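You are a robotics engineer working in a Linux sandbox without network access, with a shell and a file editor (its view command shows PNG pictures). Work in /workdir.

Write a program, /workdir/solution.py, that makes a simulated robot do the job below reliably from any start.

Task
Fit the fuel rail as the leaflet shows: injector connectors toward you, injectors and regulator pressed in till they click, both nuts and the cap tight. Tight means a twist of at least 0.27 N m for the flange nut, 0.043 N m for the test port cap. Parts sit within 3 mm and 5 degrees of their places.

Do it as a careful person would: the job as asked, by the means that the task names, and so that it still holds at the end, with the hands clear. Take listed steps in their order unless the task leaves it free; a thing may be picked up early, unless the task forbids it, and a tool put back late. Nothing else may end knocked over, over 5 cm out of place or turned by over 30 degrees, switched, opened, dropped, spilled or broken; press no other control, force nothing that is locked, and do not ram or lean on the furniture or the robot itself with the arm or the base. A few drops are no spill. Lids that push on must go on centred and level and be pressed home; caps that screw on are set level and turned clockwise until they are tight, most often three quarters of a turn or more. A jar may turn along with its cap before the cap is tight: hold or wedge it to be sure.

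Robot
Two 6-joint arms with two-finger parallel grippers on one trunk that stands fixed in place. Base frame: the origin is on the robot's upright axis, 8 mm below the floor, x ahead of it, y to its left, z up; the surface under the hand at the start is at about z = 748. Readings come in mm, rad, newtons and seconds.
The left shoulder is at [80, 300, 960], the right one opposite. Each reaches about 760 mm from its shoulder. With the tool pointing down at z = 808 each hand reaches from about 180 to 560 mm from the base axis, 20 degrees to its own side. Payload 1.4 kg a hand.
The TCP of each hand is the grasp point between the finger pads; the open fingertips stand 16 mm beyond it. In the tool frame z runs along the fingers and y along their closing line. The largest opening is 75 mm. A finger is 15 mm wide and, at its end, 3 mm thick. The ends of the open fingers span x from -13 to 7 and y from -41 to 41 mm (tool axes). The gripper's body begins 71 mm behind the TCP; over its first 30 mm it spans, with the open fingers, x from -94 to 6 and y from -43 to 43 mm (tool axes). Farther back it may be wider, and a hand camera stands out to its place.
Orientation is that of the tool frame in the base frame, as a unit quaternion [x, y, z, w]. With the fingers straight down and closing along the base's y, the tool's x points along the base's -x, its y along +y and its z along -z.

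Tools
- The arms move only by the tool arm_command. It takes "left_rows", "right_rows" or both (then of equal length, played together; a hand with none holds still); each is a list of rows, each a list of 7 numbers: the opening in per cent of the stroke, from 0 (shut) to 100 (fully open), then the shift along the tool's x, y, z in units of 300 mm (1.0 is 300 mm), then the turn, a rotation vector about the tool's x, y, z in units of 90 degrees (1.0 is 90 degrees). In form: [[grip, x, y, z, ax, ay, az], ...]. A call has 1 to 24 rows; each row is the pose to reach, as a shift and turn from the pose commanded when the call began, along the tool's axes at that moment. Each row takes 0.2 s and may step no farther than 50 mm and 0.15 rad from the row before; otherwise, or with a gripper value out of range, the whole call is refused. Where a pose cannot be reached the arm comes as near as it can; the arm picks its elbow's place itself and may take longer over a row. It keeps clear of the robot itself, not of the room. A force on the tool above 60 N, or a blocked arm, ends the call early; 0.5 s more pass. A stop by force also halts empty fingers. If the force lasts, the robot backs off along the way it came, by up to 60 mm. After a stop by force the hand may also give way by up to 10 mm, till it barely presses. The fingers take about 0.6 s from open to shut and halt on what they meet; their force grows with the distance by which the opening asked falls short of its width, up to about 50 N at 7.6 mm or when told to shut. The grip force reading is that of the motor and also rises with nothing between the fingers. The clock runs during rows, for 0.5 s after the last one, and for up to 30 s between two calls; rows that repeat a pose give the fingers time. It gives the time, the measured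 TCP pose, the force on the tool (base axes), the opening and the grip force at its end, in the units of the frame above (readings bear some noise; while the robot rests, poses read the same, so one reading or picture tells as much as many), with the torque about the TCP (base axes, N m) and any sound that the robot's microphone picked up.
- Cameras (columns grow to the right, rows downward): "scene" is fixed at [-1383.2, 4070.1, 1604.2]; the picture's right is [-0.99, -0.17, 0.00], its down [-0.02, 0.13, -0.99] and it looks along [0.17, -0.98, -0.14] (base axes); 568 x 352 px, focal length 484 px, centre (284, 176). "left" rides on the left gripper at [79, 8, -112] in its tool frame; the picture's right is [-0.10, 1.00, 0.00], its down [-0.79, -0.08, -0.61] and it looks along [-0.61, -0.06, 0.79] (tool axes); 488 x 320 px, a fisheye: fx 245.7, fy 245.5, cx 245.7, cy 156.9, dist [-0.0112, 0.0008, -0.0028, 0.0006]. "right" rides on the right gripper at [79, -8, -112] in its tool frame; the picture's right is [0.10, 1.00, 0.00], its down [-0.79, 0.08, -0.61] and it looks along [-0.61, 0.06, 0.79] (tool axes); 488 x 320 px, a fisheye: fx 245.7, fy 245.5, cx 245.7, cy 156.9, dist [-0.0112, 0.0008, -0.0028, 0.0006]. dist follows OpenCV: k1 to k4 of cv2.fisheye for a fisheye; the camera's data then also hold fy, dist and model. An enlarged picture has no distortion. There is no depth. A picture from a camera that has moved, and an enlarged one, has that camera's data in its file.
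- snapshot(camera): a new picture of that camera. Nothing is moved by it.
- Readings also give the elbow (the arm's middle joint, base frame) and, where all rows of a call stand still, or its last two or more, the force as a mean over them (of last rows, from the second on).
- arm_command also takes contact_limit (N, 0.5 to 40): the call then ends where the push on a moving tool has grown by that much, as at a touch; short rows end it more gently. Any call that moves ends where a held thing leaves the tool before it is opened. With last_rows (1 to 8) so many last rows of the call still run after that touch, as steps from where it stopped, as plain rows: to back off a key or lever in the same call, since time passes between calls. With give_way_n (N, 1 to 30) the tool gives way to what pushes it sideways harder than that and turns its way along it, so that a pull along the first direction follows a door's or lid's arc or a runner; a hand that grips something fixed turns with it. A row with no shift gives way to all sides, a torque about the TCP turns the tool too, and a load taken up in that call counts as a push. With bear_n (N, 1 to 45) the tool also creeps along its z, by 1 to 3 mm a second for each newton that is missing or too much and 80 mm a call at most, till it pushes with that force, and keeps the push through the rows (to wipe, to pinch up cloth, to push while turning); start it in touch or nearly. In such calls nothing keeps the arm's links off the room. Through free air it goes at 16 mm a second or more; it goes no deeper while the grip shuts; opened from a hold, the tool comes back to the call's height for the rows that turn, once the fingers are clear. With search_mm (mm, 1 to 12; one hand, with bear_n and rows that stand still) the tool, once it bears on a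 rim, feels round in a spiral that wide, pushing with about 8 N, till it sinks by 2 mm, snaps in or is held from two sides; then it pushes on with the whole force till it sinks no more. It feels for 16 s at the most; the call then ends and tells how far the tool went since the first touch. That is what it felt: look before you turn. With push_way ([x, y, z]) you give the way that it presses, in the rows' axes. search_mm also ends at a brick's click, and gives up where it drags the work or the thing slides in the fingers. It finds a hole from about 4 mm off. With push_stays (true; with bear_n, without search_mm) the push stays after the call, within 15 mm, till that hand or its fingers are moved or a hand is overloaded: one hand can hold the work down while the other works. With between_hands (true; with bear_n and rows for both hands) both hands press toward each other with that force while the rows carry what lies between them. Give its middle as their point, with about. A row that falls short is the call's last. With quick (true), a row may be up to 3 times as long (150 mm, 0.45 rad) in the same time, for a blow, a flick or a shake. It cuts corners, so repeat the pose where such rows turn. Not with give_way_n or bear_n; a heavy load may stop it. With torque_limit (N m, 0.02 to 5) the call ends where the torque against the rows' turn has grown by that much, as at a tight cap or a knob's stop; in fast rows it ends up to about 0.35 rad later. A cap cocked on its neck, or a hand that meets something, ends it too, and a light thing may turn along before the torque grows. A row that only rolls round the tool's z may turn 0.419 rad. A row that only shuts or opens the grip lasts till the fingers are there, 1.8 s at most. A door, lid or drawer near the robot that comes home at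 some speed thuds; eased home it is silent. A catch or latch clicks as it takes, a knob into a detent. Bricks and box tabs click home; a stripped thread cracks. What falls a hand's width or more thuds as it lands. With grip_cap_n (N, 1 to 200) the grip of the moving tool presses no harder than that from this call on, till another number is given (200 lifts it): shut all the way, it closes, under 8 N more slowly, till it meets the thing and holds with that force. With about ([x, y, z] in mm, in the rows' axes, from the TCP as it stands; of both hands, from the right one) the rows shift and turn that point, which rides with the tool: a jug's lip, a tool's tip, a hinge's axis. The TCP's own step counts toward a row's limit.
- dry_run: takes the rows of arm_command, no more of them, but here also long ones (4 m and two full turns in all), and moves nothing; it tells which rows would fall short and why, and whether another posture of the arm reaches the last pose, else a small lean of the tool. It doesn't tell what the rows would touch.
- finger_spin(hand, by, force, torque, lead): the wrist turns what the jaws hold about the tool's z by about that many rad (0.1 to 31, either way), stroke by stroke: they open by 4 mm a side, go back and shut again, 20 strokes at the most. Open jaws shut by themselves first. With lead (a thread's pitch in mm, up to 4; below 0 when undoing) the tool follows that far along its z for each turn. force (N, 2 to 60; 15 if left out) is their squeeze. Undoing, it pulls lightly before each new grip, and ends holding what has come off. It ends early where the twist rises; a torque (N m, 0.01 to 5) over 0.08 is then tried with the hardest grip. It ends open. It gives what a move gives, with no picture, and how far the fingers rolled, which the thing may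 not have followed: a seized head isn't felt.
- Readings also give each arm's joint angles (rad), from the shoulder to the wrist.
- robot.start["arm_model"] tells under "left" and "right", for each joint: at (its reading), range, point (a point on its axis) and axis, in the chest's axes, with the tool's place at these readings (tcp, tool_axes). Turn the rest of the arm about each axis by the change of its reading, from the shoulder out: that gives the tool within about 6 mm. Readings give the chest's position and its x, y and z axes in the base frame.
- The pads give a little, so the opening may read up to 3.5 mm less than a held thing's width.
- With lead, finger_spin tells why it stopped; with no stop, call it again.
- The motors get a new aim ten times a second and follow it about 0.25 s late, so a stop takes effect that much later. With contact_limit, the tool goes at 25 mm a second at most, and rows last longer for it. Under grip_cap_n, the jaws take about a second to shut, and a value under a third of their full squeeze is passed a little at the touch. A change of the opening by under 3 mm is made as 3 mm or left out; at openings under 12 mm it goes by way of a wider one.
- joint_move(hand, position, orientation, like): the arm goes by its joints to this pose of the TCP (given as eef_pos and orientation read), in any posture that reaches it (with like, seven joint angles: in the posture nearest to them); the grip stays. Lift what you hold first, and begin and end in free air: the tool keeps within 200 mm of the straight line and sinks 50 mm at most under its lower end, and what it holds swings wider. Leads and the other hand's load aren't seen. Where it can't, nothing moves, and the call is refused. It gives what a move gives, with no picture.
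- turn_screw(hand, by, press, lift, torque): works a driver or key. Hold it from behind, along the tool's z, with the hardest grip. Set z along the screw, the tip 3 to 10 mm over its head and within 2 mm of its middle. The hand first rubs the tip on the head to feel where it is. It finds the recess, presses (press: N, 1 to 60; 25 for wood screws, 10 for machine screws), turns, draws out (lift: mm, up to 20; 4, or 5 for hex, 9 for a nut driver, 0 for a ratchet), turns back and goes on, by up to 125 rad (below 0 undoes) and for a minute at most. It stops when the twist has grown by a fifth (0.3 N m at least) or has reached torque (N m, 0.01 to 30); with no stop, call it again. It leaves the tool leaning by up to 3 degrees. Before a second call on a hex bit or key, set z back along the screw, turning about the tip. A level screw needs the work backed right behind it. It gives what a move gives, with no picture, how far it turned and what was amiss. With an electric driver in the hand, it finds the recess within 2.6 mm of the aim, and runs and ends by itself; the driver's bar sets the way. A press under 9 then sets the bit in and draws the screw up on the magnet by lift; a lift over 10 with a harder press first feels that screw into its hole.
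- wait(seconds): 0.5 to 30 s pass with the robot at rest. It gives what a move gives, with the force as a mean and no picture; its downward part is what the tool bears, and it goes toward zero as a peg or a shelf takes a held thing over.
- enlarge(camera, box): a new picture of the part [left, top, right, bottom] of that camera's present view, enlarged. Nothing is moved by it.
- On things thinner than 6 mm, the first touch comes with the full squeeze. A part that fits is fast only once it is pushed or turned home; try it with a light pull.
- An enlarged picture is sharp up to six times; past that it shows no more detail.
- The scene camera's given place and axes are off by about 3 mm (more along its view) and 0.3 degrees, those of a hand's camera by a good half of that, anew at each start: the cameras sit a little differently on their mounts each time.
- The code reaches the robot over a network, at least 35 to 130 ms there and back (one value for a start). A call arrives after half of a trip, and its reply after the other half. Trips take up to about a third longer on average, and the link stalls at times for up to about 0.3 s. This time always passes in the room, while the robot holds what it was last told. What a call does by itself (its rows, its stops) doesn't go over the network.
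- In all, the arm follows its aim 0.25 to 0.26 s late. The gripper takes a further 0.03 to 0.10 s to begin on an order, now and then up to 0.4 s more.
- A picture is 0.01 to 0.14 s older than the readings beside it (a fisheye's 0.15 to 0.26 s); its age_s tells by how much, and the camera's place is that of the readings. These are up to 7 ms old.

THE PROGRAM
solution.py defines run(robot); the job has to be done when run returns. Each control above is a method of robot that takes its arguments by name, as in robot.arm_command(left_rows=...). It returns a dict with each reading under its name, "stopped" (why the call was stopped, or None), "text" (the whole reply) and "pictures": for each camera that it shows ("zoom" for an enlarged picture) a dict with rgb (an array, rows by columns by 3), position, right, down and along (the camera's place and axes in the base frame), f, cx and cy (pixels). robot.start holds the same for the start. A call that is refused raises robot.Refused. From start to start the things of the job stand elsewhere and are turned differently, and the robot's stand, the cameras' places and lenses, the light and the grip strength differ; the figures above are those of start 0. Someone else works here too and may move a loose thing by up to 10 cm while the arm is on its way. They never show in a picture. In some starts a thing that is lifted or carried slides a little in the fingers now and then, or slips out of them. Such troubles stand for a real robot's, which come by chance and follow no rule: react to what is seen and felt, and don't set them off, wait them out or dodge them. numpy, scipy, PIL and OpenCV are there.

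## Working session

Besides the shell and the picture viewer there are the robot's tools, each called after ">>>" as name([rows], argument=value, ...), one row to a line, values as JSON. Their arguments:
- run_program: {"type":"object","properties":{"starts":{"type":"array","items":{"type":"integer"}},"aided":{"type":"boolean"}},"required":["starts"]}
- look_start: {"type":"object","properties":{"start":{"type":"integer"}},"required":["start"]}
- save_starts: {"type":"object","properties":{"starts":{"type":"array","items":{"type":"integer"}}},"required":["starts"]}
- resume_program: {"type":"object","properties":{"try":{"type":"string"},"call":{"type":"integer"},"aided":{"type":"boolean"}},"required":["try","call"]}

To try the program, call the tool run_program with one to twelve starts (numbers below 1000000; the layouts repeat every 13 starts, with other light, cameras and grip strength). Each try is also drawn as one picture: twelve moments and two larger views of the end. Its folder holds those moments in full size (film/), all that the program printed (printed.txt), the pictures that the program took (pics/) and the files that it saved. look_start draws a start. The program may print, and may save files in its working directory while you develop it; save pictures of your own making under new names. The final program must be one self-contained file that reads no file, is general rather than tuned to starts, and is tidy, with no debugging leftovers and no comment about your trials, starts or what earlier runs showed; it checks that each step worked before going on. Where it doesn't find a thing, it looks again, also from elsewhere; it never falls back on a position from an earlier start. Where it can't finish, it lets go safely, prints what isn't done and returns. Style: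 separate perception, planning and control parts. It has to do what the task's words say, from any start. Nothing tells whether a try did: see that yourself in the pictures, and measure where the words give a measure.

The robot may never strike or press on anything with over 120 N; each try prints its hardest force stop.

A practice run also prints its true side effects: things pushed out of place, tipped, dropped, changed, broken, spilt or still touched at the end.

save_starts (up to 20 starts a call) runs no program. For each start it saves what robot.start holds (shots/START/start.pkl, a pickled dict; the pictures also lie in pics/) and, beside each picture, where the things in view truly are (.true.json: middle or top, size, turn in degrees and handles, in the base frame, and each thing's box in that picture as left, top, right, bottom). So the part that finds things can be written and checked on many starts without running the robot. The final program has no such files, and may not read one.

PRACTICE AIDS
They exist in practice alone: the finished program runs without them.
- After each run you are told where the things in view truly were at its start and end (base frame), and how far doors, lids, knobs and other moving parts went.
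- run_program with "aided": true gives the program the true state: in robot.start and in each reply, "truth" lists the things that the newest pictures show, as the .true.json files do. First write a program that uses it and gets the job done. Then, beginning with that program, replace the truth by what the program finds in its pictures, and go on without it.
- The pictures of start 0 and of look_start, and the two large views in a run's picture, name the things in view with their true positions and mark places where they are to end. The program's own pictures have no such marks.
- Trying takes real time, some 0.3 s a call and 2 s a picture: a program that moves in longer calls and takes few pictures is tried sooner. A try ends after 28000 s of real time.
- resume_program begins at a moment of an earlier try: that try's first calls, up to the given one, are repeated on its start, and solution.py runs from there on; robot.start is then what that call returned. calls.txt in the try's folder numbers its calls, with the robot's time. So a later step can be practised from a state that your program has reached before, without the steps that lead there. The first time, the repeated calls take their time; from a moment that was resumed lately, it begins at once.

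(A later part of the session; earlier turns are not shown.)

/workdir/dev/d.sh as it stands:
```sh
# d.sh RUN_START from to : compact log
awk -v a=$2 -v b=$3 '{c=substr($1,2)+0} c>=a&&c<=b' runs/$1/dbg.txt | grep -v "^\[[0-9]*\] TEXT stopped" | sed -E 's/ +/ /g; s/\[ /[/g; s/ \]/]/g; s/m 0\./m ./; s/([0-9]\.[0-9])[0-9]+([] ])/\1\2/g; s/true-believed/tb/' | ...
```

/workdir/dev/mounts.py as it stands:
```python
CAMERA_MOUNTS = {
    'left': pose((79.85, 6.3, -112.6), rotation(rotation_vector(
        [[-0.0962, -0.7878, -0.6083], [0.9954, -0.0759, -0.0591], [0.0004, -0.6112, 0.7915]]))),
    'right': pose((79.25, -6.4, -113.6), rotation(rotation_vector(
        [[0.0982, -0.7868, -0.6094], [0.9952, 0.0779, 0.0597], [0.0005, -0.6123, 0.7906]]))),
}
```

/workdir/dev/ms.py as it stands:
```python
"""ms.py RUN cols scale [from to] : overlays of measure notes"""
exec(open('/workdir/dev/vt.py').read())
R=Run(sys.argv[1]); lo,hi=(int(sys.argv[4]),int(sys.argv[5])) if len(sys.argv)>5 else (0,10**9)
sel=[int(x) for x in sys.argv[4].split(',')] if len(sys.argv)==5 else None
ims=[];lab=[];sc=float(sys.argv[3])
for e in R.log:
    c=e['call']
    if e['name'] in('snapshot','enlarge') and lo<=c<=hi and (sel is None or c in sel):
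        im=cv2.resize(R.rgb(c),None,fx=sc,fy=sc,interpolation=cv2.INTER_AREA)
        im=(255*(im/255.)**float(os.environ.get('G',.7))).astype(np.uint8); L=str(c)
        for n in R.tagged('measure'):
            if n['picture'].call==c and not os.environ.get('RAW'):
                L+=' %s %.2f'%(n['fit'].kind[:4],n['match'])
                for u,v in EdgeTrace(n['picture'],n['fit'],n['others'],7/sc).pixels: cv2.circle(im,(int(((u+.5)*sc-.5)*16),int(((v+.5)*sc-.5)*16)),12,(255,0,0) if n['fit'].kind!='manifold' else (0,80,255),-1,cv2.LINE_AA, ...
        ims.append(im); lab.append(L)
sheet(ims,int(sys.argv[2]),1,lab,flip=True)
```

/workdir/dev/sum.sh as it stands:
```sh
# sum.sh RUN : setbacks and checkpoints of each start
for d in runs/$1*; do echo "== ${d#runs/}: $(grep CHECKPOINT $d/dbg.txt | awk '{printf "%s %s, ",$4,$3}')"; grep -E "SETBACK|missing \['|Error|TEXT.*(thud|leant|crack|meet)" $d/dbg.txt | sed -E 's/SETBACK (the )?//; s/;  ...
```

>>> run_program(starts=[40,41,42,45,46,47,48,49,50,51,53,54], aided=true)

```text
start 40: the program ran to its end; ended at 2685 s after 1103 calls; force stops 0; side effects: none; picture: runs/052_start40/film.png
truly, at the start (base frame, mm): injector seal middle [285.0, 106.0, 771.0], turned -85.0 degrees; injector seal middle [347.0, 111.0, 771.0], turned -85.0 degrees; injector seal middle [408.0, 117.0, 771.0], turned -85.0 degrees; injector seal middle [469.0, 122.0, 771.0], turned -85.0 degrees; fuel rail middle [313.0, -208.0, 762.0], turned -79.0 degrees; rail spacer middle [261.0, -496.0, 772.0], turned -88.0 degrees; rail spacer middle [322.0, -494.0, 772.0], turned -88.0 degrees; green injector middle [448.0, -66.0, 757.0], turned 136.0 degrees; green injector middle [247.0, 158.0, 749.0], turned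 -61.0 degrees; green injector middle [553.0, -200.0, 754.0], turned 14.0 degrees; green injector middle [529.0, 130.0, 749.0], turned 172.0 degrees; flange nut middle [263.0, -562.0, 763.0], turned -88.0 degrees; flange nut middle [325.0, -560.0, 763.0], turned -88.0 degrees; pressure regulator middle [584.0, -455.0, 757.0], turned 4.0 degrees; test port cap middle [391.0, -557.0, 767.0], turned -88.0 degrees; injector block middle [380.0, 78.0, 752.0], turned -85.0 degrees
truly, at the end (base frame, mm): injector seal middle [415.0, -297.0, 811.0], turned -152.0 degrees; injector seal middle [412.0, -383.0, 811.0], turned -169.0 degrees; injector seal middle [418.0, -209.0, 811.0], turned 123.0 degrees; injector seal middle [421.0, -122.0, 811.0], turned -62.0 degrees; fuel rail middle [438.0, -243.0, 883.0], turned -92.0 degrees; rail spacer middle [456.0, -342.0, 861.0], turned -154.0 degrees; rail spacer middle [464.0, -168.0, 861.0], turned -62.0 degrees; green injector middle [410.0, -209.0, 836.0], turned -90.0 degrees; green injector middle [406.0, -296.0, 836.0], turned -91.0 degrees; green injector middle [413.0, -122.0, 836.0], turned -91.0 degrees; green injector middle [403.0, -383.0, 836.0], turned -94.0 degrees; flange nut middle [456.0, -342.0, 882.0], turned 112.0 degrees; flange nut middle [463.0, -167.0, 882.0], turned 19.0 degrees; pressure regulator middle [410.0, -407.0, 921.0], turned -108.0 degrees; test port cap middle [423.0, -100.0, 906.0], turned -139.0 degrees; rail parts block middle [355.0, -526.0, 753.0], turned -88.0 degrees
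UNDONE []

start 41: the program ran to its end; ended at 1843 s after 819 calls; force stops 0; side effects: none; picture: runs/052_start41/film.png
truly, at the start (base frame, mm): injector seal middle [534.0, 359.0, 763.0], turned -77.0 degrees; injector seal middle [589.0, 372.0, 763.0], turned -77.0 degrees; injector seal middle [643.0, 384.0, 763.0], turned -77.0 degrees; injector seal middle [698.0, 396.0, 763.0], turned -77.0 degrees; fuel rail middle [373.0, 100.0, 755.0], turned -91.0 degrees; rail spacer middle [360.0, -251.0, 764.0], turned -93.0 degrees; rail spacer middle [416.0, -254.0, 764.0], turned -93.0 degrees; green injector middle [462.0, 377.0, 743.0], turned 167.0 degrees; green injector middle [578.0, 92.0, 776.0], turned 177.0 degrees; flange nut middle [357.0, -311.0, 756.0], turned -93.0 degrees; flange nut middle [413.0, -314.0, 756.0], turned -93.0 degrees; pressure regulator middle [495.0, -159.0, 758.0], turned 164.0 degrees; test port cap middle [473.0, -317.0, 760.0], turned -93.0 degrees; rail parts block middle [442.0, -286.0, 747.0], turned -93.0 degrees; nut driver middle [417.0, -436.0, 802.0], turned -93.0 degrees
truly, at the end (base frame, mm): injector seal middle [501.0, -111.0, 800.0], turned -80.0 degrees; injector seal middle [521.0, 126.0, 800.0], turned -19.0 degrees; injector seal middle [515.0, 47.0, 800.0], turned -125.0 degrees; injector seal middle [508.0, -32.0, 800.0], turned -51.0 degrees; fuel rail middle [532.0, 16.0, 866.0], turned -95.0 degrees; rail spacer middle [557.0, 84.0, 846.0], turned -79.0 degrees; green injector middle [493.0, -111.0, 823.0], turned -94.0 degrees; green injector middle [513.0, 127.0, 823.0], turned -93.0 degrees; green injector middle [506.0, 48.0, 823.0], turned -96.0 degrees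; green injector middle [500.0, -32.0, 823.0], turned -95.0 degrees; flange nut middle [529.0, -177.0, 742.0], turned -13.0 degrees; flange nut middle [557.0, 83.0, 865.0], turned 133.0 degrees; pressure regulator middle [474.0, -208.0, 751.0], turned 129.0 degrees; test port cap middle [474.0, -317.0, 760.0], turned -93.0 degrees; nut driver middle [417.0, -436.0, 802.0], turned -93.0 degrees; nut driver stand middle [417.0, -436.0, 749.0], turned -93.0 degrees
UNDONE ['1 nut', '1 cap', '1 regulator']

start 42: the program ran to its end; ended at 2668 s after 1178 calls; force stops 0; side effects: none; picture: runs/052_start42/film.png
truly, at the start (base frame, mm): injector seal middle [431.0, 234.0, 763.0], turned -67.0 degrees; injector seal middle [486.0, 257.0, 763.0], turned -67.0 degrees; injector seal middle [541.0, 281.0, 763.0], turned -67.0 degrees; injector seal middle [596.0, 304.0, 763.0], turned -67.0 degrees; fuel rail middle [395.0, -80.0, 754.0], turned -95.0 degrees; rail spacer middle [345.0, -320.0, 764.0], turned -91.0 degrees; rail spacer middle [404.0, -322.0, 764.0], turned -91.0 degrees; green injector middle [570.0, 87.0, 750.0], turned -111.0 degrees; green injector middle [668.0, 279.0, 741.0], turned -152.0 degrees; green injector middle [290.0, 252.0, 741.0], turned -176.0 degrees; green injector middle [511.0, 334.0, 741.0], turned -9.0 degrees; flange nut middle [343.0, -384.0, 755.0], turned -91.0 degrees; flange nut middle [403.0, -385.0, 755.0], turned -91.0 degrees; pressure regulator middle [469.0, -327.0, 767.0], turned -91.0 degrees; test port cap middle [468.0, -387.0, 759.0], turned -91.0 degrees; rail parts block middle [433.0, -354.0, 745.0], turned -91.0 degrees
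truly, at the end (base frame, mm): injector seal middle [492.0, -210.0, 802.0], turned -30.0 degrees; injector seal middle [491.0, -125.0, 802.0], turned -120.0 degrees; injector seal middle [489.0, 44.0, 802.0], turned 75.0 degrees; injector seal middle [490.0, -41.0, 802.0], turned -90.0 degrees; fuel rail middle [511.0, -73.0, 872.0], turned -89.0 degrees; rail spacer middle [531.0, 2.0, 851.0], turned -119.0 degrees; green injector middle [483.0, -125.0, 826.0], turned -92.0 degrees; green injector middle [482.0, -41.0, 826.0], turned -89.0 degrees; green injector middle [484.0, -210.0, 826.0], turned -88.0 degrees; green injector middle [480.0, 44.0, 826.0], turned -91.0 degrees; flange nut middle [533.0, -167.0, 871.0], turned 27.0 degrees; flange nut middle [531.0, 2.0, 871.0], turned 42.0 degrees; pressure regulator middle [492.0, -233.0, 909.0], turned -43.0 degrees; test port cap middle [489.0, 65.0, 894.0], turned 67.0 degrees; nut driver middle [465.0, -521.0, 804.0], turned -88.0 degrees; rail parts block middle [433.0, -354.0, 745.0], turned -91.0 degrees
UNDONE []

start 45: the program ran to its end; ended at 463 s after 184 calls; force stops 0; side effects: none; picture: runs/052_start45/film.png
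truly, at the start (base frame, mm): injector seal middle [431.0, 266.0, 778.0], turned -93.0 degrees; injector seal middle [488.0, 263.0, 778.0], turned -93.0 degrees; injector seal middle [545.0, 259.0, 778.0], turned -93.0 degrees; fuel rail middle [352.0, -77.0, 769.0], turned -94.0 degrees; rail spacer middle [445.0, -305.0, 778.0], turned -100.0 degrees; rail spacer middle [502.0, -315.0, 778.0], turned -100.0 degrees; green injector middle [453.0, 45.0, 758.0], turned -155.0 degrees; green injector middle [507.0, 126.0, 762.0], turned 94.0 degrees; green injector middle [521.0, 344.0, 757.0], turned 70.0 degrees; flange nut middle [435.0, -365.0, 770.0], turned -100.0 degrees; flange nut middle [491.0, -375.0, 770.0], turned -100.0 degrees; pressure regulator middle [657.0, -183.0, 766.0], turned -15.0 degrees; test port cap middle [552.0, -385.0, 774.0], turned -100.0 degrees; injector block middle [514.0, 228.0, 760.0], turned -93.0 degrees; rail parts block middle [524.0, -350.0, 761.0], turned -100.0 degrees
truly, at the end (base frame, mm): injector seal middle [431.0, 266.0, 778.0], turned -93.0 degrees; injector seal middle [488.0, 263.0, 778.0], turned -93.0 degrees; injector seal middle [545.0, 259.0, 778.0], turned -93.0 degrees; injector seal middle [602.0, 256.0, 778.0], turned -91.0 degrees; fuel rail middle [352.0, -77.0, 769.0], turned -94.0 degrees; rail spacer middle [445.0, -305.0, 778.0], turned -100.0 degrees; rail spacer middle [502.0, -315.0, 778.0], turned -100.0 degrees; green injector middle [668.0, 187.0, 757.0], turned 89.0 degrees; green injector middle [453.0, 45.0, 758.0], turned -155.0 degrees; green injector middle [507.0, 126.0, 762.0], turned 94.0 degrees; green injector middle [521.0, 344.0, 757.0], turned 70.0 degrees; flange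 nut middle [435.0, -365.0, 770.0], turned -100.0 degrees; flange nut middle [491.0, -375.0, 770.0], turned -100.0 degrees; pressure regulator middle [562.0, -329.0, 781.0], turned -87.0 degrees; test port cap middle [552.0, -385.0, 774.0], turned -100.0 degrees; nut driver middle [466.0, -515.0, 817.0], turned -130.0 degrees
UNDONE ['4 seal', '4 injector', '2 spacer', '1 rail', '2 nut', '1 cap', '1 regulator']

start 46: the program ran to its end; ended at 2744 s after 1228 calls; force stops 0; side effects: none; picture: runs/052_start46/film.png
truly, at the start (base frame, mm): injector seal middle [378.0, 291.0, 772.0], turned -85.0 degrees; injector seal middle [437.0, 296.0, 772.0], turned -85.0 degrees; injector seal middle [496.0, 302.0, 772.0], turned -85.0 degrees; injector seal middle [555.0, 307.0, 772.0], turned -85.0 degrees; fuel rail middle [414.0, -12.0, 763.0], turned -80.0 degrees; rail spacer middle [407.0, -294.0, 772.0], turned -82.0 degrees; rail spacer middle [466.0, -285.0, 772.0], turned -82.0 degrees; green injector middle [521.0, 186.0, 750.0], turned 93.0 degrees; green injector middle [659.0, 172.0, 750.0], turned -99.0 degrees; green injector middle [491.0, 365.0, 750.0], turned -150.0 degrees; green injector middle [381.0, 384.0, 750.0], turned 116.0 degrees; flange nut middle [416.0, -356.0, 764.0], turned -82.0 degrees; flange nut middle [475.0, -348.0, 764.0], turned -82.0 degrees; pressure regulator middle [694.0, -121.0, 759.0], turned 21.0 degrees; test port cap middle [538.0, -339.0, 768.0], turned -82.0 degrees; nut driver middle [548.0, -473.0, 812.0], turned -88.0 degrees
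truly, at the end (base frame, mm): injector seal middle [519.0, 104.0, 810.0], turned -176.0 degrees; injector seal middle [542.0, -146.0, 810.0], turned -84.0 degrees; injector seal middle [535.0, -63.0, 810.0], turned -84.0 degrees; injector seal middle [528.0, 20.0, 810.0], turned -84.0 degrees; fuel rail middle [550.0, -9.0, 880.0], turned -85.0 degrees; green injector middle [534.0, -147.0, 834.0], turned -82.0 degrees; green injector middle [519.0, 20.0, 834.0], turned -83.0 degrees; green injector middle [527.0, -64.0, 834.0], turned -85.0 degrees; green injector middle [511.0, 104.0, 834.0], turned -85.0 degrees; flange nut middle [580.0, -101.0, 879.0], turned -45.0 degrees; flange nut middle [565.0, 66.0, 879.0], turned -32.0 degrees; pressure regulator middle [694.0, -121.0, 759.0], turned 21.0 degrees; test port cap middle [518.0, 126.0, 902.0], turned -107.0 degrees; nut driver middle [548.0, -473.0, 812.0], turned -88.0 degrees; rail parts block middle [500.0, -312.0, 754.0], turned -82.0 degrees; injector block middle [469.0, 265.0, 754.0], turned -85.0 degrees
UNDONE ['1 regulator']

start 47: the program ran to its end; ended at 865 s after 344 calls; force stops 0; side effects: none; picture: runs/052_start47/film.png
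truly, at the start (base frame, mm): injector seal middle [392.0, 172.0, 771.0], turned -92.0 degrees; injector seal middle [449.0, 171.0, 771.0], turned -92.0 degrees; injector seal middle [506.0, 169.0, 771.0], turned -92.0 degrees; injector seal middle [563.0, 168.0, 771.0], turned -92.0 degrees; fuel rail middle [374.0, -123.0, 762.0], turned -100.0 degrees; rail spacer middle [349.0, -365.0, 771.0], turned -93.0 degrees; rail spacer middle [406.0, -368.0, 771.0], turned -93.0 degrees; green injector middle [605.0, 44.0, 753.0], turned 56.0 degrees; green injector middle [430.0, 257.0, 750.0], turned 163.0 degrees; green injector middle [636.0, 232.0, 750.0], turned 111.0 degrees; flange nut middle [346.0, -426.0, 763.0], turned -93.0 degrees; flange nut middle [403.0, -428.0, 763.0], turned -93.0 degrees; pressure regulator middle [467.0, -374.0, 774.0], turned -93.0 degrees; test port cap middle [465.0, -431.0, 767.0], turned -93.0 degrees; rail parts block middle [433.0, -399.0, 754.0], turned -93.0 degrees; injector block middle [476.0, 137.0, 753.0], turned -92.0 degrees
truly, at the end (base frame, mm): injector seal middle [378.0, 116.0, 771.0], turned -105.0 degrees; injector seal middle [504.0, -195.0, 808.0], turned -151.0 degrees; injector seal middle [506.0, -114.0, 808.0], turned -106.0 degrees; injector seal middle [509.0, -33.0, 808.0], turned -61.0 degrees; fuel rail middle [374.0, -123.0, 762.0], turned -100.0 degrees; rail spacer middle [349.0, -365.0, 771.0], turned -93.0 degrees; rail spacer middle [406.0, -368.0, 771.0], turned -93.0 degrees; green injector middle [605.0, 44.0, 753.0], turned 56.0 degrees; green injector middle [430.0, 257.0, 750.0], turned 163.0 degrees; green injector middle [631.0, -164.0, 754.0], turned -9.0 degrees; green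 injector middle [636.0, 232.0, 750.0], turned 111.0 degrees; flange nut middle [346.0, -426.0, 763.0], turned -93.0 degrees; flange nut middle [403.0, -428.0, 763.0], turned -93.0 degrees; pressure regulator middle [467.0, -374.0, 774.0], turned -93.0 degrees; test port cap middle [465.0, -431.0, 767.0], turned -93.0 degrees; rail parts block middle [433.0, -399.0, 754.0], turned -93.0 degrees
UNDONE ['1 seal', '4 injector', '2 spacer', '1 rail', '2 nut', '1 cap', '1 regulator']

start 48: the program ran to its end; ended at 1241 s after 598 calls; force stops 0; side effects: none; picture: runs/052_start48/film.png
truly, at the start (base frame, mm): injector seal middle [334.0, 389.0, 765.0], turned -104.0 degrees; injector seal middle [389.0, 375.0, 765.0], turned -104.0 degrees; injector seal middle [444.0, 361.0, 765.0], turned -104.0 degrees; injector seal middle [499.0, 348.0, 765.0], turned -104.0 degrees; fuel rail middle [358.0, 47.0, 757.0], turned -83.0 degrees; rail spacer middle [445.0, -245.0, 766.0], turned -84.0 degrees; rail spacer middle [501.0, -240.0, 766.0], turned -84.0 degrees; green injector middle [295.0, 458.0, 744.0], turned -166.0 degrees; green injector middle [613.0, 208.0, 744.0], turned -34.0 degrees; green injector middle [482.0, 238.0, 746.0], turned 98.0 degrees; green injector middle [355.0, 497.0, 744.0], turned 123.0 degrees; flange nut middle [451.0, -305.0, 758.0], turned -84.0 degrees; flange nut middle [507.0, -300.0, 758.0], turned -84.0 degrees; pressure regulator middle [627.0, -158.0, 754.0], turned -140.0 degrees; test port cap middle [568.0, -294.0, 761.0], turned -84.0 degrees; nut driver middle [463.0, -421.0, 804.0], turned -109.0 degrees
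truly, at the end (base frame, mm): injector seal middle [462.0, 152.0, 802.0], turned -69.0 degrees; injector seal middle [470.0, 73.0, 802.0], turned -54.0 degrees; injector seal middle [485.0, -87.0, 802.0], turned -144.0 degrees; injector seal middle [478.0, -7.0, 802.0], turned -141.0 degrees; fuel rail middle [358.0, 47.0, 757.0], turned -83.0 degrees; rail spacer middle [445.0, -245.0, 766.0], turned -84.0 degrees; rail spacer middle [501.0, -240.0, 766.0], turned -84.0 degrees; green injector middle [470.0, -8.0, 825.0], turned -85.0 degrees; green injector middle [478.0, -87.0, 825.0], turned -85.0 degrees; green injector middle [463.0, 70.0, 825.0], turned -72.0 degrees; flange nut middle [451.0, -305.0, 758.0], turned -84.0 degrees; flange nut middle [507.0, -300.0, 758.0], turned -84.0 degrees; pressure regulator middle [627.0, -158.0, 754.0], turned -140.0 degrees; test port cap middle [568.0, -294.0, 761.0], turned -84.0 degrees; nut driver middle [463.0, -421.0, 804.0], turned -109.0 degrees; injector block middle [408.0, 336.0, 748.0], turned -104.0 degrees
UNDONE ['2 injector', '2 spacer', '1 rail', '2 nut', '1 cap', '1 regulator']

start 49: the program ran to its end; ended at 726 s after 305 calls; force stops 0; side effects: none; picture: runs/052_start49/film.png
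truly, at the start (base frame, mm): injector seal middle [372.0, 353.0, 765.0], turned -92.0 degrees; injector seal middle [436.0, 351.0, 765.0], turned -92.0 degrees; injector seal middle [500.0, 350.0, 765.0], turned -92.0 degrees; injector seal middle [564.0, 348.0, 765.0], turned -92.0 degrees; fuel rail middle [378.0, -21.0, 756.0], turned -89.0 degrees; rail spacer middle [372.0, -288.0, 766.0], turned -85.0 degrees; rail spacer middle [436.0, -282.0, 766.0], turned -85.0 degrees; green injector middle [431.0, 67.0, 748.0], turned -179.0 degrees; green injector middle [647.0, 144.0, 745.0], turned 17.0 degrees; green injector middle [290.0, 251.0, 742.0], turned 154.0 degrees; green injector middle [501.0, 194.0, 743.0], turned 28.0 degrees; flange nut middle [379.0, -356.0, 757.0], turned -85.0 degrees; flange nut middle [442.0, -350.0, 757.0], turned -85.0 degrees; pressure regulator middle [444.0, -74.0, 759.0], turned 90.0 degrees; test port cap middle [512.0, -344.0, 761.0], turned -85.0 degrees; injector block middle [467.0, 313.0, 745.0], turned -92.0 degrees
truly, at the end (base frame, mm): injector seal middle [498.0, 112.0, 809.0], turned 91.0 degrees; injector seal middle [504.0, -74.0, 807.0], turned -149.0 degrees; injector seal middle [501.0, 17.0, 807.0], turned -145.0 degrees; fuel rail middle [378.0, -21.0, 756.0], turned -89.0 degrees; rail spacer middle [372.0, -288.0, 766.0], turned -85.0 degrees; rail spacer middle [436.0, -282.0, 766.0], turned -85.0 degrees; green injector middle [431.0, 67.0, 748.0], turned -179.0 degrees; green injector middle [290.0, 251.0, 742.0], turned 154.0 degrees; green injector middle [501.0, 194.0, 743.0], turned 28.0 degrees; flange nut middle [379.0, -356.0, 757.0], turned -85.0 degrees; flange nut middle [442.0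, -350.0, 757.0], turned -85.0 degrees; pressure regulator middle [444.0, -74.0, 759.0], turned 90.0 degrees; test port cap middle [512.0, -344.0, 761.0], turned -85.0 degrees; nut driver middle [526.0, -487.0, 809.0], turned -92.0 degrees; rail parts block middle [471.0, -313.0, 746.0], turned -85.0 degrees; injector block middle [467.0, 313.0, 745.0], turned -92.0 degrees
UNDONE ['2 seal', '4 injector', '2 spacer', '1 rail', '2 nut', '1 cap', '1 regulator']

start 50: the program ran to its end; ended at 2523 s after 1115 calls; force stops 0; side effects: none; picture: runs/052_start50/film.png
truly, at the start (base frame, mm): injector seal middle [364.0, 364.0, 773.0], turned -89.0 degrees; injector seal middle [422.0, 365.0, 773.0], turned -89.0 degrees; injector seal middle [480.0, 366.0, 773.0], turned -89.0 degrees; injector seal middle [539.0, 368.0, 773.0], turned -89.0 degrees; fuel rail middle [409.0, 11.0, 764.0], turned -73.0 degrees; rail spacer middle [444.0, -248.0, 774.0], turned -92.0 degrees; rail spacer middle [502.0, -251.0, 774.0], turned -92.0 degrees; green injector middle [477.0, 253.0, 752.0], turned 58.0 degrees; green injector middle [632.0, 368.0, 752.0], turned -139.0 degrees; flange nut middle [441.0, -310.0, 765.0], turned -92.0 degrees; flange nut middle [499.0, -313.0, 765.0], turned -92.0 degrees; pressure regulator middle [596.0, -147.0, 768.0], turned 142.0 degrees; test port cap middle [562.0, -315.0, 769.0], turned -92.0 degrees; injector block middle [452.0, 332.0, 755.0], turned -89.0 degrees; rail parts block middle [530.0, -283.0, 756.0], turned -92.0 degrees
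truly, at the end (base frame, mm): injector seal middle [522.0, 137.0, 811.0], turned 166.0 degrees; injector seal middle [538.0, -110.0, 811.0], turned -116.0 degrees; injector seal middle [528.0, 54.0, 811.0], turned -146.0 degrees; injector seal middle [533.0, -28.0, 811.0], turned -131.0 degrees; fuel rail middle [550.0, 25.0, 879.0], turned -86.0 degrees; rail spacer middle [565.0, 99.0, 858.0], turned -11.0 degrees; rail spacer middle [576.0, -66.0, 858.0], turned -43.0 degrees; green injector middle [514.0, 137.0, 835.0], turned -89.0 degrees; green injector middle [519.0, 54.0, 835.0], turned -84.0 degrees; green injector middle [530.0, -111.0, 835.0], turned -86.0 degrees; green injector middle [525.0, -29.0, 835.0], turned -84.0 degrees; flange nut middle [565.0, 98.0, 878.0], turned -179.0 degrees; flange nut middle [576.0, -66.0, 878.0], turned 168.0 degrees; pressure regulator middle [539.0, -132.0, 915.0], turned -41.0 degrees; test port cap middle [521.0, 159.0, 901.0], turned 100.0 degrees; injector block middle [452.0, 332.0, 755.0], turned -89.0 degrees
UNDONE []

start 51: the program ran to its end; ended at 2408 s after 1096 calls; force stops 0; side effects: none; picture: runs/052_start51/film.png
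truly, at the start (base frame, mm): injector seal middle [374.0, 297.0, 768.0], turned -85.0 degrees; injector seal middle [436.0, 303.0, 768.0], turned -85.0 degrees; injector seal middle [499.0, 309.0, 768.0], turned -85.0 degrees; injector seal middle [561.0, 314.0, 768.0], turned -85.0 degrees; fuel rail middle [405.0, -17.0, 759.0], turned -85.0 degrees; rail spacer middle [424.0, -285.0, 769.0], turned -85.0 degrees; rail spacer middle [487.0, -279.0, 769.0], turned -85.0 degrees; green injector middle [320.0, 29.0, 745.0], turned 160.0 degrees; green injector middle [626.0, 382.0, 745.0], turned -113.0 degrees; green injector middle [506.0, 374.0, 745.0], turned -86.0 degrees; green injector middle [423.0, 401.0, 745.0], turned -24.0 degrees; flange nut middle [430.0, -352.0, 760.0], turned -85.0 degrees; flange nut middle [493.0, -346.0, 760.0], turned -85.0 degrees; pressure regulator middle [599.0, -193.0, 762.0], turned -109.0 degrees; test port cap middle [561.0, -340.0, 764.0], turned -85.0 degrees; nut driver middle [520.0, -462.0, 811.0], turned -105.0 degrees
truly, at the end (base frame, mm): injector seal middle [518.0, 117.0, 809.0], turned 169.0 degrees; injector seal middle [543.0, -149.0, 809.0], turned -100.0 degrees; injector seal middle [535.0, -61.0, 809.0], turned -99.0 degrees; injector seal middle [526.0, 28.0, 809.0], turned -114.0 degrees; fuel rail middle [551.0, -4.0, 883.0], turned -85.0 degrees; green injector middle [510.0, 116.0, 834.0], turned -87.0 degrees; green injector middle [518.0, 27.0, 834.0], turned -87.0 degrees; green injector middle [526.0, -62.0, 834.0], turned -83.0 degrees; green injector middle [534.0, -150.0, 834.0], turned -85.0 degrees; flange nut middle [566.0, 76.0, 882.0], turned -161.0 degrees; flange nut middle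 [582.0, -101.0, 882.0], turned -155.0 degrees; pressure regulator middle [544.0, -174.0, 921.0], turned 151.0 degrees; test port cap middle [516.0, 139.0, 906.0], turned 43.0 degrees; nut driver middle [520.0, -462.0, 811.0], turned -105.0 degrees; nut driver stand middle [520.0, -462.0, 752.0], turned -105.0 degrees; injector block middle [471.0, 269.0, 749.0], turned -85.0 degrees
UNDONE []

start 53: the program ran to its end; ended at 2540 s after 1095 calls; force stops 0; side effects: none; picture: runs/052_start53/film.png
truly, at the start (base frame, mm): injector seal middle [285.0, 106.0, 771.0], turned -85.0 degrees; injector seal middle [347.0, 111.0, 771.0], turned -85.0 degrees; injector seal middle [408.0, 116.0, 771.0], turned -85.0 degrees; injector seal middle [469.0, 122.0, 771.0], turned -85.0 degrees; fuel rail middle [313.0, -208.0, 762.0], turned -79.0 degrees; rail spacer middle [261.0, -496.0, 772.0], turned -88.0 degrees; rail spacer middle [322.0, -494.0, 772.0], turned -88.0 degrees; green injector middle [448.0, -65.0, 757.0], turned 136.0 degrees; green injector middle [249.0, 158.0, 749.0], turned -57.0 degrees; green injector middle [553.0, -200.0, 754.0], turned 13.0 degrees; green injector middle [526.0, 128.0, 749.0], turned 170.0 degrees; flange nut middle [263.0, -562.0, 763.0], turned -88.0 degrees; flange nut middle [324.0, -560.0, 763.0], turned -88.0 degrees; pressure regulator middle [554.0, -412.0, 756.0], turned 6.0 degrees; test port cap middle [391.0, -557.0, 767.0], turned -88.0 degrees; rail parts block middle [354.0, -526.0, 753.0], turned -88.0 degrees
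truly, at the end (base frame, mm): injector seal middle [414.0, -297.0, 811.0], turned -18.0 degrees; injector seal middle [411.0, -384.0, 811.0], turned 27.0 degrees; injector seal middle [418.0, -210.0, 811.0], turned -136.0 degrees; injector seal middle [422.0, -122.0, 811.0], turned -168.0 degrees; fuel rail middle [438.0, -243.0, 883.0], turned -92.0 degrees; rail spacer middle [457.0, -343.0, 861.0], turned -114.0 degrees; rail spacer middle [463.0, -168.0, 861.0], turned -26.0 degrees; green injector middle [413.0, -122.0, 836.0], turned -93.0 degrees; green injector middle [406.0, -296.0, 836.0], turned -91.0 degrees; green injector middle [403.0, -384.0, 836.0], turned -90.0 degrees; green injector middle [410.0, -209.0, 836.0], turned -91.0 degrees; flange nut middle [456.0, -342.0, 882.0], turned -174.0 degrees; flange nut middle [463.0, -168.0, 882.0], turned 49.0 degrees; pressure regulator middle [410.0, -407.0, 921.0], turned -167.0 degrees; test port cap middle [422.0, -100.0, 906.0], turned -95.0 degrees; rail parts block middle [354.0, -526.0, 753.0], turned -88.0 degrees
UNDONE []

start 54: the program ran to its end; ended at 1684 s after 531 calls; force stops 0; side effects: none; picture: runs/052_start54/film.png
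truly, at the start (base frame, mm): injector seal middle [534.0, 360.0, 763.0], turned -77.0 degrees; injector seal middle [588.0, 372.0, 763.0], turned -77.0 degrees; fuel rail middle [373.0, 100.0, 755.0], turned -91.0 degrees; rail spacer middle [360.0, -251.0, 764.0], turned -93.0 degrees; rail spacer middle [416.0, -254.0, 764.0], turned -93.0 degrees; green injector middle [465.0, 379.0, 743.0], turned 165.0 degrees; green injector middle [578.0, 92.0, 776.0], turned 178.0 degrees; green injector middle [573.0, 192.0, 746.0], turned 138.0 degrees; flange nut middle [357.0, -311.0, 756.0], turned -93.0 degrees; flange nut middle [413.0, -314.0, 756.0], turned -93.0 degrees; pressure regulator middle [495.0, -158.0, 758.0], turned 164.0 degrees; test port cap middle [474.0, -317.0, 760.0], turned -93.0 degrees; rail parts block middle [443.0, -285.0, 747.0], turned -93.0 degrees; nut driver middle [417.0, -436.0, 802.0], turned -93.0 degrees
truly, at the end (base frame, mm): injector seal middle [501.0, -111.0, 800.0], turned -125.0 degrees; injector seal middle [521.0, 127.0, 800.0], turned -173.0 degrees; injector seal middle [515.0, 47.0, 800.0], turned -97.0 degrees; injector seal middle [508.0, -32.0, 800.0], turned -155.0 degrees; fuel rail middle [373.0, 100.0, 755.0], turned -91.0 degrees; rail spacer middle [360.0, -251.0, 764.0], turned -93.0 degrees; rail spacer middle [416.0, -254.0, 764.0], turned -93.0 degrees; green injector middle [513.0, 128.0, 823.0], turned -97.0 degrees; green injector middle [506.0, 48.0, 823.0], turned -97.0 degrees; green injector middle [500.0, -31.0, 823.0], turned -94.0 degrees; green injector middle [635.0, -39.0, 747.0], turned 9.0 degrees; flange nut middle [357.0, -311.0, 756.0], turned -93.0 degrees; flange nut middle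 [413.0, -314.0, 756.0], turned -93.0 degrees; pressure regulator middle [495.0, -158.0, 758.0], turned 164.0 degrees; test port cap middle [474.0, -317.0, 760.0], turned -93.0 degrees; nut driver middle [417.0, -436.0, 802.0], turned -93.0 degrees
UNDONE ['1 injector', '2 spacer', '1 rail', '2 nut', '1 cap', '1 regulator']
```

```bash
cd /workdir; for s in 40 41 42 45 46 47 48 49 50 51 53 54; do echo "== $s: $(grep CHECKPOINT runs/052_start$s/dbg.txt | awk '{printf "%s:%s ",$4,$3}')"; grep -E "SETBACK|FETCH" runs/052_start$s/dbg.txt | sed -E 's/SETBACK (the )?//; s/ +/ /g' | awk '{c=$1; $1=""; if ($0!=p) printf "\n  %s%s",c,substr($0,1,70); else printf " %s",c; p=$0}'; echo; done | grep -v '^$'
```

```text
== 40: surveyed:128 laid:144 seal:287 injector:527 spacer:579 rail:613 nut:946 cap:1046 regulator:1096 
  [128] FETCH injector [137.74 60.05 15.82]
  [315] right arm was stopped: stopped in row 9 (right hand): the held thing 
== 41: surveyed:128 laid:178 seal:302 injector:483 spacer:533 rail:569 nut:815 
  [128] FETCH injector [ 69.51 101.7 44.82]
  [159] FETCH injector [148.17 -42.34 14.35]
  [681] left arm was stopped: stopped in row 1 (left hand): the held thing le
  [777] right arm was stopped: stopped in row 2 (right hand): the held thing 
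  [793] there is no way to bring the nut to its place [796] [799] [802] [805] [808] [811]
== 42: surveyed:136 laid:155 seal:277 injector:589 spacer:636 rail:668 nut:1043 cap:1148 regulator:1174 
  [136] FETCH injector [ 87.01 181.88 16.74]
  [486] injector is not where it was
== 45: surveyed:131 laid:162 seal:179 
  [131] FETCH regulator [ 163.73 -120.43 21.19]
  [171] there is no way to bring the seal to its place [172] [173] [174] [175] [176] [177] [178]
== 46: surveyed:136 laid:194 seal:348 injector:588 spacer:643 rail:678 nut:1075 cap:1197 regulator:1223 
  [136] FETCH injector [157.68 195.92 11.19]
  [139] injector is not where it was
  [165] FETCH regulator [ 166.57 -125.48 21.19]
  [165] there is no way to bring the regulator to its place
  [169] FETCH injector [168.26 286.49 10.78]
  [183] FETCH regulator [ 164.4 -123.65 21.19]
  [183] there is no way to bring the regulator to its place
  [187] FETCH regulator [ 164.73 -123.87 21.19]
  [187] there is no way to bring the regulator to its place
  [190] FETCH regulator [ 164.11 -123.01 21.19]
  [190] there is no way to bring the regulator to its place
  [1004] right arm was stopped: stopped in row 3 (right hand): the held thing 
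  [1197] there is no way to bring the regulator to its place [1201] [1204] [1207] [1210] [1213] [1216] [1219]
== 47: surveyed:146 laid:166 seal:340 
  [146] FETCH injector [142.66 -6.16 14.88]
  [146] there is no way to bring the injector to its place
  [149] FETCH injector [142.37 -8.25 15.09]
  [154] injector is not where it was
  [159] FETCH injector [141.59 -7.26 14.92]
  [159] there is no way to bring the injector to its place
  [162] FETCH injector [141.65 -7.7 14.85]
  [162] there is no way to bring the injector to its place
  [280] seal is not where it was
  [303] there is no way to bring the seal to its place [307]
  [315] seal is not where it was
  [317] there is no way to bring the seal to its place
  [323] seal is not where it was
  [335] there is no way to bring the seal to its place [337]
== 48: surveyed:130 laid:164 seal:286 injector:593 
  [130] FETCH injector [ 32.42 229.94 11.84]
  [141] left arm was stopped: stopped in row 8 (left hand): the held thing le
  [147] FETCH injector [ 35.59 229.11 11.53]
== 49: surveyed:138 laid:139 seal:295 
  [249] seal is not in the hand as it was taken [257]
  [292] there is no way to bring the seal to its place [293] [294] [294]
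== 50: surveyed:131 laid:132 seal:270 injector:504 spacer:552 rail:586 nut:966 cap:1065 regulator:1111 
  [380] left arm was stopped: stopped in row 8 (left hand): the held thing le
== 51: surveyed:142 laid:143 seal:274 injector:494 spacer:541 rail:583 nut:958 cap:1059 regulator:1092 
  [378] left arm was stopped: stopped in row 8 (left hand): the held thing le
== 53: surveyed:125 laid:126 seal:255 injector:533 spacer:589 rail:622 nut:932 cap:1038 regulator:1089 
  [288] injector is not where it was put
  [322] fingers meet something beside the injector [335]
== 54: surveyed:136 laid:191 seal:364 injector:526 
  [136] FETCH injector [ 70.3 103.61 44.29]
  [166] FETCH injector [146.85 -41.95 14.97]
  [176] fingers meet something beside the injector
  [181] FETCH injector [144.56 -41.08 15.19]
  [181] there is no way to bring the injector to its place
  [184] FETCH injector [145.06 -40.98 15.2 ]
  [184] there is no way to bring the injector to its place
  [187] FETCH injector [144.05 -41.25 15.22]
  [187] there is no way to bring the injector to its place
  [283] there is no way to bring the seal to its place [285]
  [364] there is no way to bring the injector to its place [367] [420] [423] [451] [454] [501] [504] [507] [510] [513] [516] [519] [522]
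```

```bash
cd /workdir && echo "== 41"; W=170 sh dev/d.sh 052_start41 752 797 | grep -v "wider"; echo "== 45"; W=150 sh dev/d.sh 052_start45 162 172 | grep -v wider | head -20; echo "== 47"; sh dev/d.sh 052_start47 276 308 | grep -v "wider\|patch" | head -30
```

```text
== 41
[755] twists [0.1 0.2 0.3 0.3 0.4 0.5] idle 0.0 11.9
[759] see manifold m .78 n 488 [0.3 -0.1 0.5] [-0.2 0.0 -0.0]
[759] see nut m .85 n 193 [0.4 -0.2 0.5] [-0.0 0.0 -12.3]
[759] RESULT 0.7 mm .1 deg nut tb [3.4 -2.1 -0.3] yaw 133 tilt 0
[759] plan nut 1.5 R(24/0>25/0)
[762] see nut m .88 n 133 [-0.5 -1.2 -3.7] [-0. 0. -0.0]
[762] room 2.6 0.4 [0.5 1.2 3.7]
[764] see nut m .85 n 243 [0.4 0.4 0.3] [-0. -0.0 0.2]
[766] at grip [-1.1 0.3 -0.2] [-0.6 0.9 1.9]
[767] gripped 11.2 12.2 [-1.7 0.1 -0.4] [-1.6 0.0 0.9]
[769] see held nut m .81 n 216 [-1.9 0.1 -1.2] [-0. 0.7 1.1]
[769] plan nut 1.3 R(25/0>25/0)
[771] see manifold m .78 n 296 [-1.6 0.0 -2.3] [0.0 -0.0 0.1]
[773] see manifold m .81 n 250 [0.2 -0.6 -0.4] [-0.0 0.0 0.0]
[774] at 6 [3.1 -1.0 7.6] [0.1 -0.3 -0.3] [2.5 0.7 -1.2]
[775] see manifold m .65 n 640 [3.7 1.2 4.4] [0.7 -0.5 -0.0]
[776] see manifold m .80 n 63 [-0.0 0.1 -0.0] [-0.0 0.0 0.0]
[776] see held nut m .64 n 293 [-0.0 -0.1 0.2] [-0.9 0.4 0.2]
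[776] sight [-0.7 -2.6 3.5] nut tb [4.6 -2.2 3.6] yaw -20 tilt 2
[777] SETBACK the right arm was stopped: stopped in row 2 (right hand): the held thing left the tool; the commanded pose is now the measured one
[780] patch [515. -75. 759.2] 58 74 52
[782] patch [515. -75. 759.2] 58 74 43
[784] patch [515. -50. 783.5] 22 23 18
[786] patch [515. -50. 783.5] 6 6 5
[788] patch [490. 0. 759.2] 2 2 2
[788] round [0.2 0.1 0.1 0.1 0.1 0.1 0.1 0.1 0.1]
[790] inspect nut [524.4 -173.0 742.7] right 0.0 0.6 120
[793] inspect nut [524.4 -173.0 742.7] right 0.8 0.8 202
[793] snatch left -469.3 w14 34.0
[793] snatch right -1000.6 w14 34.0
[793] plan nut inf 
[793] SETBACK there is no way to bring the nut to its place
[795] see nut m .82 n 119 [-0.2 -0.8 -5.5] [1.2 0.1 0.3]
[796] see manifold m .67 n 561 [2.8 3.8 5.6] [0.1 0.0 -0.0]
[796] snatch left -449.9 w14 34.0
[796] snatch right -1000.6 w14 34.0
[796] plan nut inf 
[796] SETBACK there is no way to bring the nut to its place
== 45
[162] CHECKPOINT 162 laid cpu 88
[162] plan seal 1.6 L(29/0>29/0)
[165] see seal m .85 n 367 [1.0 0.4 -1.3] [0.0 0.0 -0.0]
[165] room 3.8 0.5 [-1.0 -0.4 1.3]
[167] see seal m .86 n 356 [-0.0 -0.0 -0.0] [0.0 0.0 -0.]
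[168] at grip [0.0 0.6 0.1] [-6.5 1.5 0.2]
[169] gripped 17.1 21.1 [0.3 -0.3 0.3] [4.5 -1.0 0.9]
[171] see held seal m .19 n 277 [-0.0 -0.3 -0.3] [0.0 0.0 0.]
[171] in hand anew 0.72
[171] plan seal inf 
[171] SETBACK there is no way to bring the seal to its place
[172] plan seal inf 
[172] SETBACK there is no way to bring the seal to its place
== 47
[278] see manifold m .74 n 472 [0.4 -0.7 0.6] [-0.1 0.0 -0.0]
[278] see seal m .76 n 393 [0.6 -0.3 -0.1] [0.3 0.6 -0.]
[278] RESULT 0.7 mm .7 deg seal tb [1.4 -0.0 1.5] yaw -151 tilt 0
[278] plan seal 1.6 R(29/0>29/0)
[280] see seal m .35 n 134 [-8.4 28.2 13.1] [-0.0 -0.0 -0.0]
[280] SETBACK the seal is not where it was
[282] see seal m .20 n 207 [-10.4 28.5 5.0] [-7.3 4.2 0.3]
[285] inspect seal [388.9 172.0 771.2] right 0.1 0.1 209
[287] inspect seal [388.9 172.0 771.2] right 0.1 0.1 410
[299] round [0.1 0.1 0.0 0.0 0.0 0.0 0.0 0.0 0.0]
[301] inspect seal [354.8 87.9 746.8] right 0.0 0.6 37
[303] inspect seal [354.8 87.9 746.8] right 0.7 0.7 88
[303] snatch right -19.7 w24 17.0
[303] snatch left -25.6 w24 23.0
[303] plan seal inf 
[303] SETBACK there is no way to bring the seal to its place
[305] see seal m .60 n 57 [-0.7 0.9 -1.9] [0.1 -0.0 -0.2]
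[306] see seal block m .76 n 369 [0.6 0.4 5.3] [0.0 0.1 -0.0]
[307] see rail m .74 n 284 [0.3 0.3 -2.1] [0.0 -0.0 -0.0]
[307] snatch right -5.4 w24 14.0
[307] snatch left -19.2 w24 22.0
[307] plan seal inf 
[307] SETBACK there is no way to bring the seal to its place
```

```bash
cd /workdir && python3 dev/ms.py 052_start41 4 0.6 771,773,775,776 && cp pics/a.png /tmp/a1.png && python3 dev/ms.py 052_start45 4 0.6 167,171 && cp pics/a.png /tmp/a2.png && RAW=1 python3 dev/ms.py 052_start47 4 0.6 280,305,306,314 && cp pics/a.png /tmp/a3.png && python3 - <<'EOF'
import cv2, numpy as np
ims=[cv2.imread(f'/tmp/a{i}.png') for i in (1,2,3)]
w=max(i.shape[1] for i in ims)
cv2.imwrite('/workdir/pics/a.png',np.vstack([np.pad(i,((0,0),(0,w-i.shape[1]),(0,0))) for i in ims]))
EOF
cat > dev/stack.py <<'EOF'
"""stack.py scale 'RUN c1,c2' ... : rows of overlays from several runs"""
import sys,os,cv2,numpy as np
ims=[]
for a in sys.argv[2:]:
    r,c=a.split(); os.system(f'python3 /workdir/dev/ms.py {r} {int(2.9/float(sys.argv[1]))} {sys.argv[1]} {c}'); ims.append(cv2.imread('/workdir/pics/a.png'))
w=max(i.shape[1] for i in ims)
cv2.imwrite('/workdir/pics/a.png',np.vstack([np.pad(i,((0,0),(0,w-i.shape[1]),(0,0))) for i in ims]))
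EOF
sed -n 1,60p dev/vt.py
```

```text
import pickle,glob,sys,os,time
for f in sorted(glob.glob('/workdir/src/[a-z]_*.py')): exec(compile(open(f).read(),f,'exec'))
exec(open('/workdir/dev/mounts.py').read())
np.set_printoptions(precision=2,suppress=True,linewidth=170)
def loadlog(n): return pickle.load(open(glob.glob(f'/workdir/runs/{n}*/log.pkl')[0],'rb'))
def sheet(ims,cols,sc=1,labels=None,name='a',flip=False):
    out=[]
    for k,im in enumerate(ims):
        im=im[...,::-1] if im.ndim==3 else np.dstack([im]*3)
        if flip: im=im[::-1,::-1]
        im=cv2.resize(np.ascontiguousarray(im),None,fx=sc,fy=sc,interpolation=cv2.INTER_AREA if sc<1 else cv2.INTER_CUBIC)
        if labels is not None: cv2.putText(im,str(labels[k]),(3,14),0,.5,(0,255,255),1)
        out.append(im)
    H=max(i.shape[0] for i in out); W=max(i.shape[1] for i in out); rows=-(-len(out)//cols); M=np.zeros((rows*H,cols*W,3),np.uint8)
    for k,i in enumerate(out): M[k//cols*H:k//cols*H+i.shape[0],k%cols*W:k%cols*W+i.shape[1]]=i
    cv2.imwrite(f'/workdir/pics/{name}.png',M)
def readcam(d): return pose(d['position'],Rotation.from_matrix(np.stack([d['right'],d['down'],d['along']],1)).as_matrix())
def readtool(st,side): return pose(st[side+'_eef_pos'],Rotation.from_quat(st[side+'_orientation']).as_matrix())
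def overlay(pic,things,others=(),sc=1.5,pitch=5,handmask=False):
    im=cv2.resize(pic.rgb,None,fx=sc,fy=sc,interpolation=cv2.INTER_CUBIC)
    for t in things:
        tr=EdgeTrace(pic,t,[o for o in (*things,*others) if o is not t],pitch)
        for u,v in tr.pixels: cv2.circle(im,(int(((u+.5)*sc-.5)*16),int(((v+.5)*sc-.5)*16)),12,(255,0,0),-1,cv2.LINE_AA,4)
    if handmask:
        g=np.stack(np.meshgrid(np.arange(im.shape[1]),np.arange(im.shape[0])),-1).reshape(-1,2)
        m=np.isfinite(pic.hand.first_hit(pic.eye,pic.rays((g+.5)/sc-.5))).reshape(im.shape[:2]).astype(np.uint8)
        im[m!=cv2.erode(m,np.ones((2,2)))]=(0,255,0)
    return im

def run(robot): pass
_p0=print
exec(open('/workdir/dev/wrap.py').read())
print=_p0
def dbg(*a): print(*a)
def checkpoint(*a): pass
class Run:
    def __init__(s,n):
        s.dir=glob.glob(f'/workdir/runs/{n}'+('' if n.endswith('/') else '*'))[0]; s.log,N=pickle.load(open(s.dir+'/log.pkl','rb')); s.notes=[loads(b) for b in N]; s.by={e['call']:e for e in s.log}
    def rgb(s,call):
        F=sorted(glob.glob(s.dir+'/pics/*.png'),key=lambda f:int(os.path.basename(f).split('_')[0])); C=[e['call'] for e in s.log if e['name'] in('snapshot','enlarge')]
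        return cv2.imread(F[C.index(call)-len(C)])[...,::-1].copy()
    def fill(s,p):
        if getattr(p,'call',None) is not None: p.rgb=s.rgb(p.call)
        return p
    def tagged(s,tag): return [n for n in s.notes if n['tag']==tag]
    def state(s,c=None):
        C=sorted(int(re.findall(r'state_(\d+)',f)[0]) for f in glob.glob(s.dir+'/state_*'))
        return loads(open(f'{s.dir}/state_{C[-1] if c is None else c}.pkl','rb').read())
    def truth(s,upto=10**9):
        T=[]
        for e in s.log:
            if e['call']>upto: break
            for t in e['reply'].get('truth') or []:
                T=[u for u in T if not(u['name']==t['name'] and length(np.subtract(u['centre'],t['centre']))<8)]+[t]
        return T
def survey(n):
    R=Run(('020' if n<2 else '021')+f'_start{n}/'); S=R.state()
    P=[R.fill(p) for p in S.pictures()]
    return R,S,P
def crop(p,c,half=45,out=120):
```

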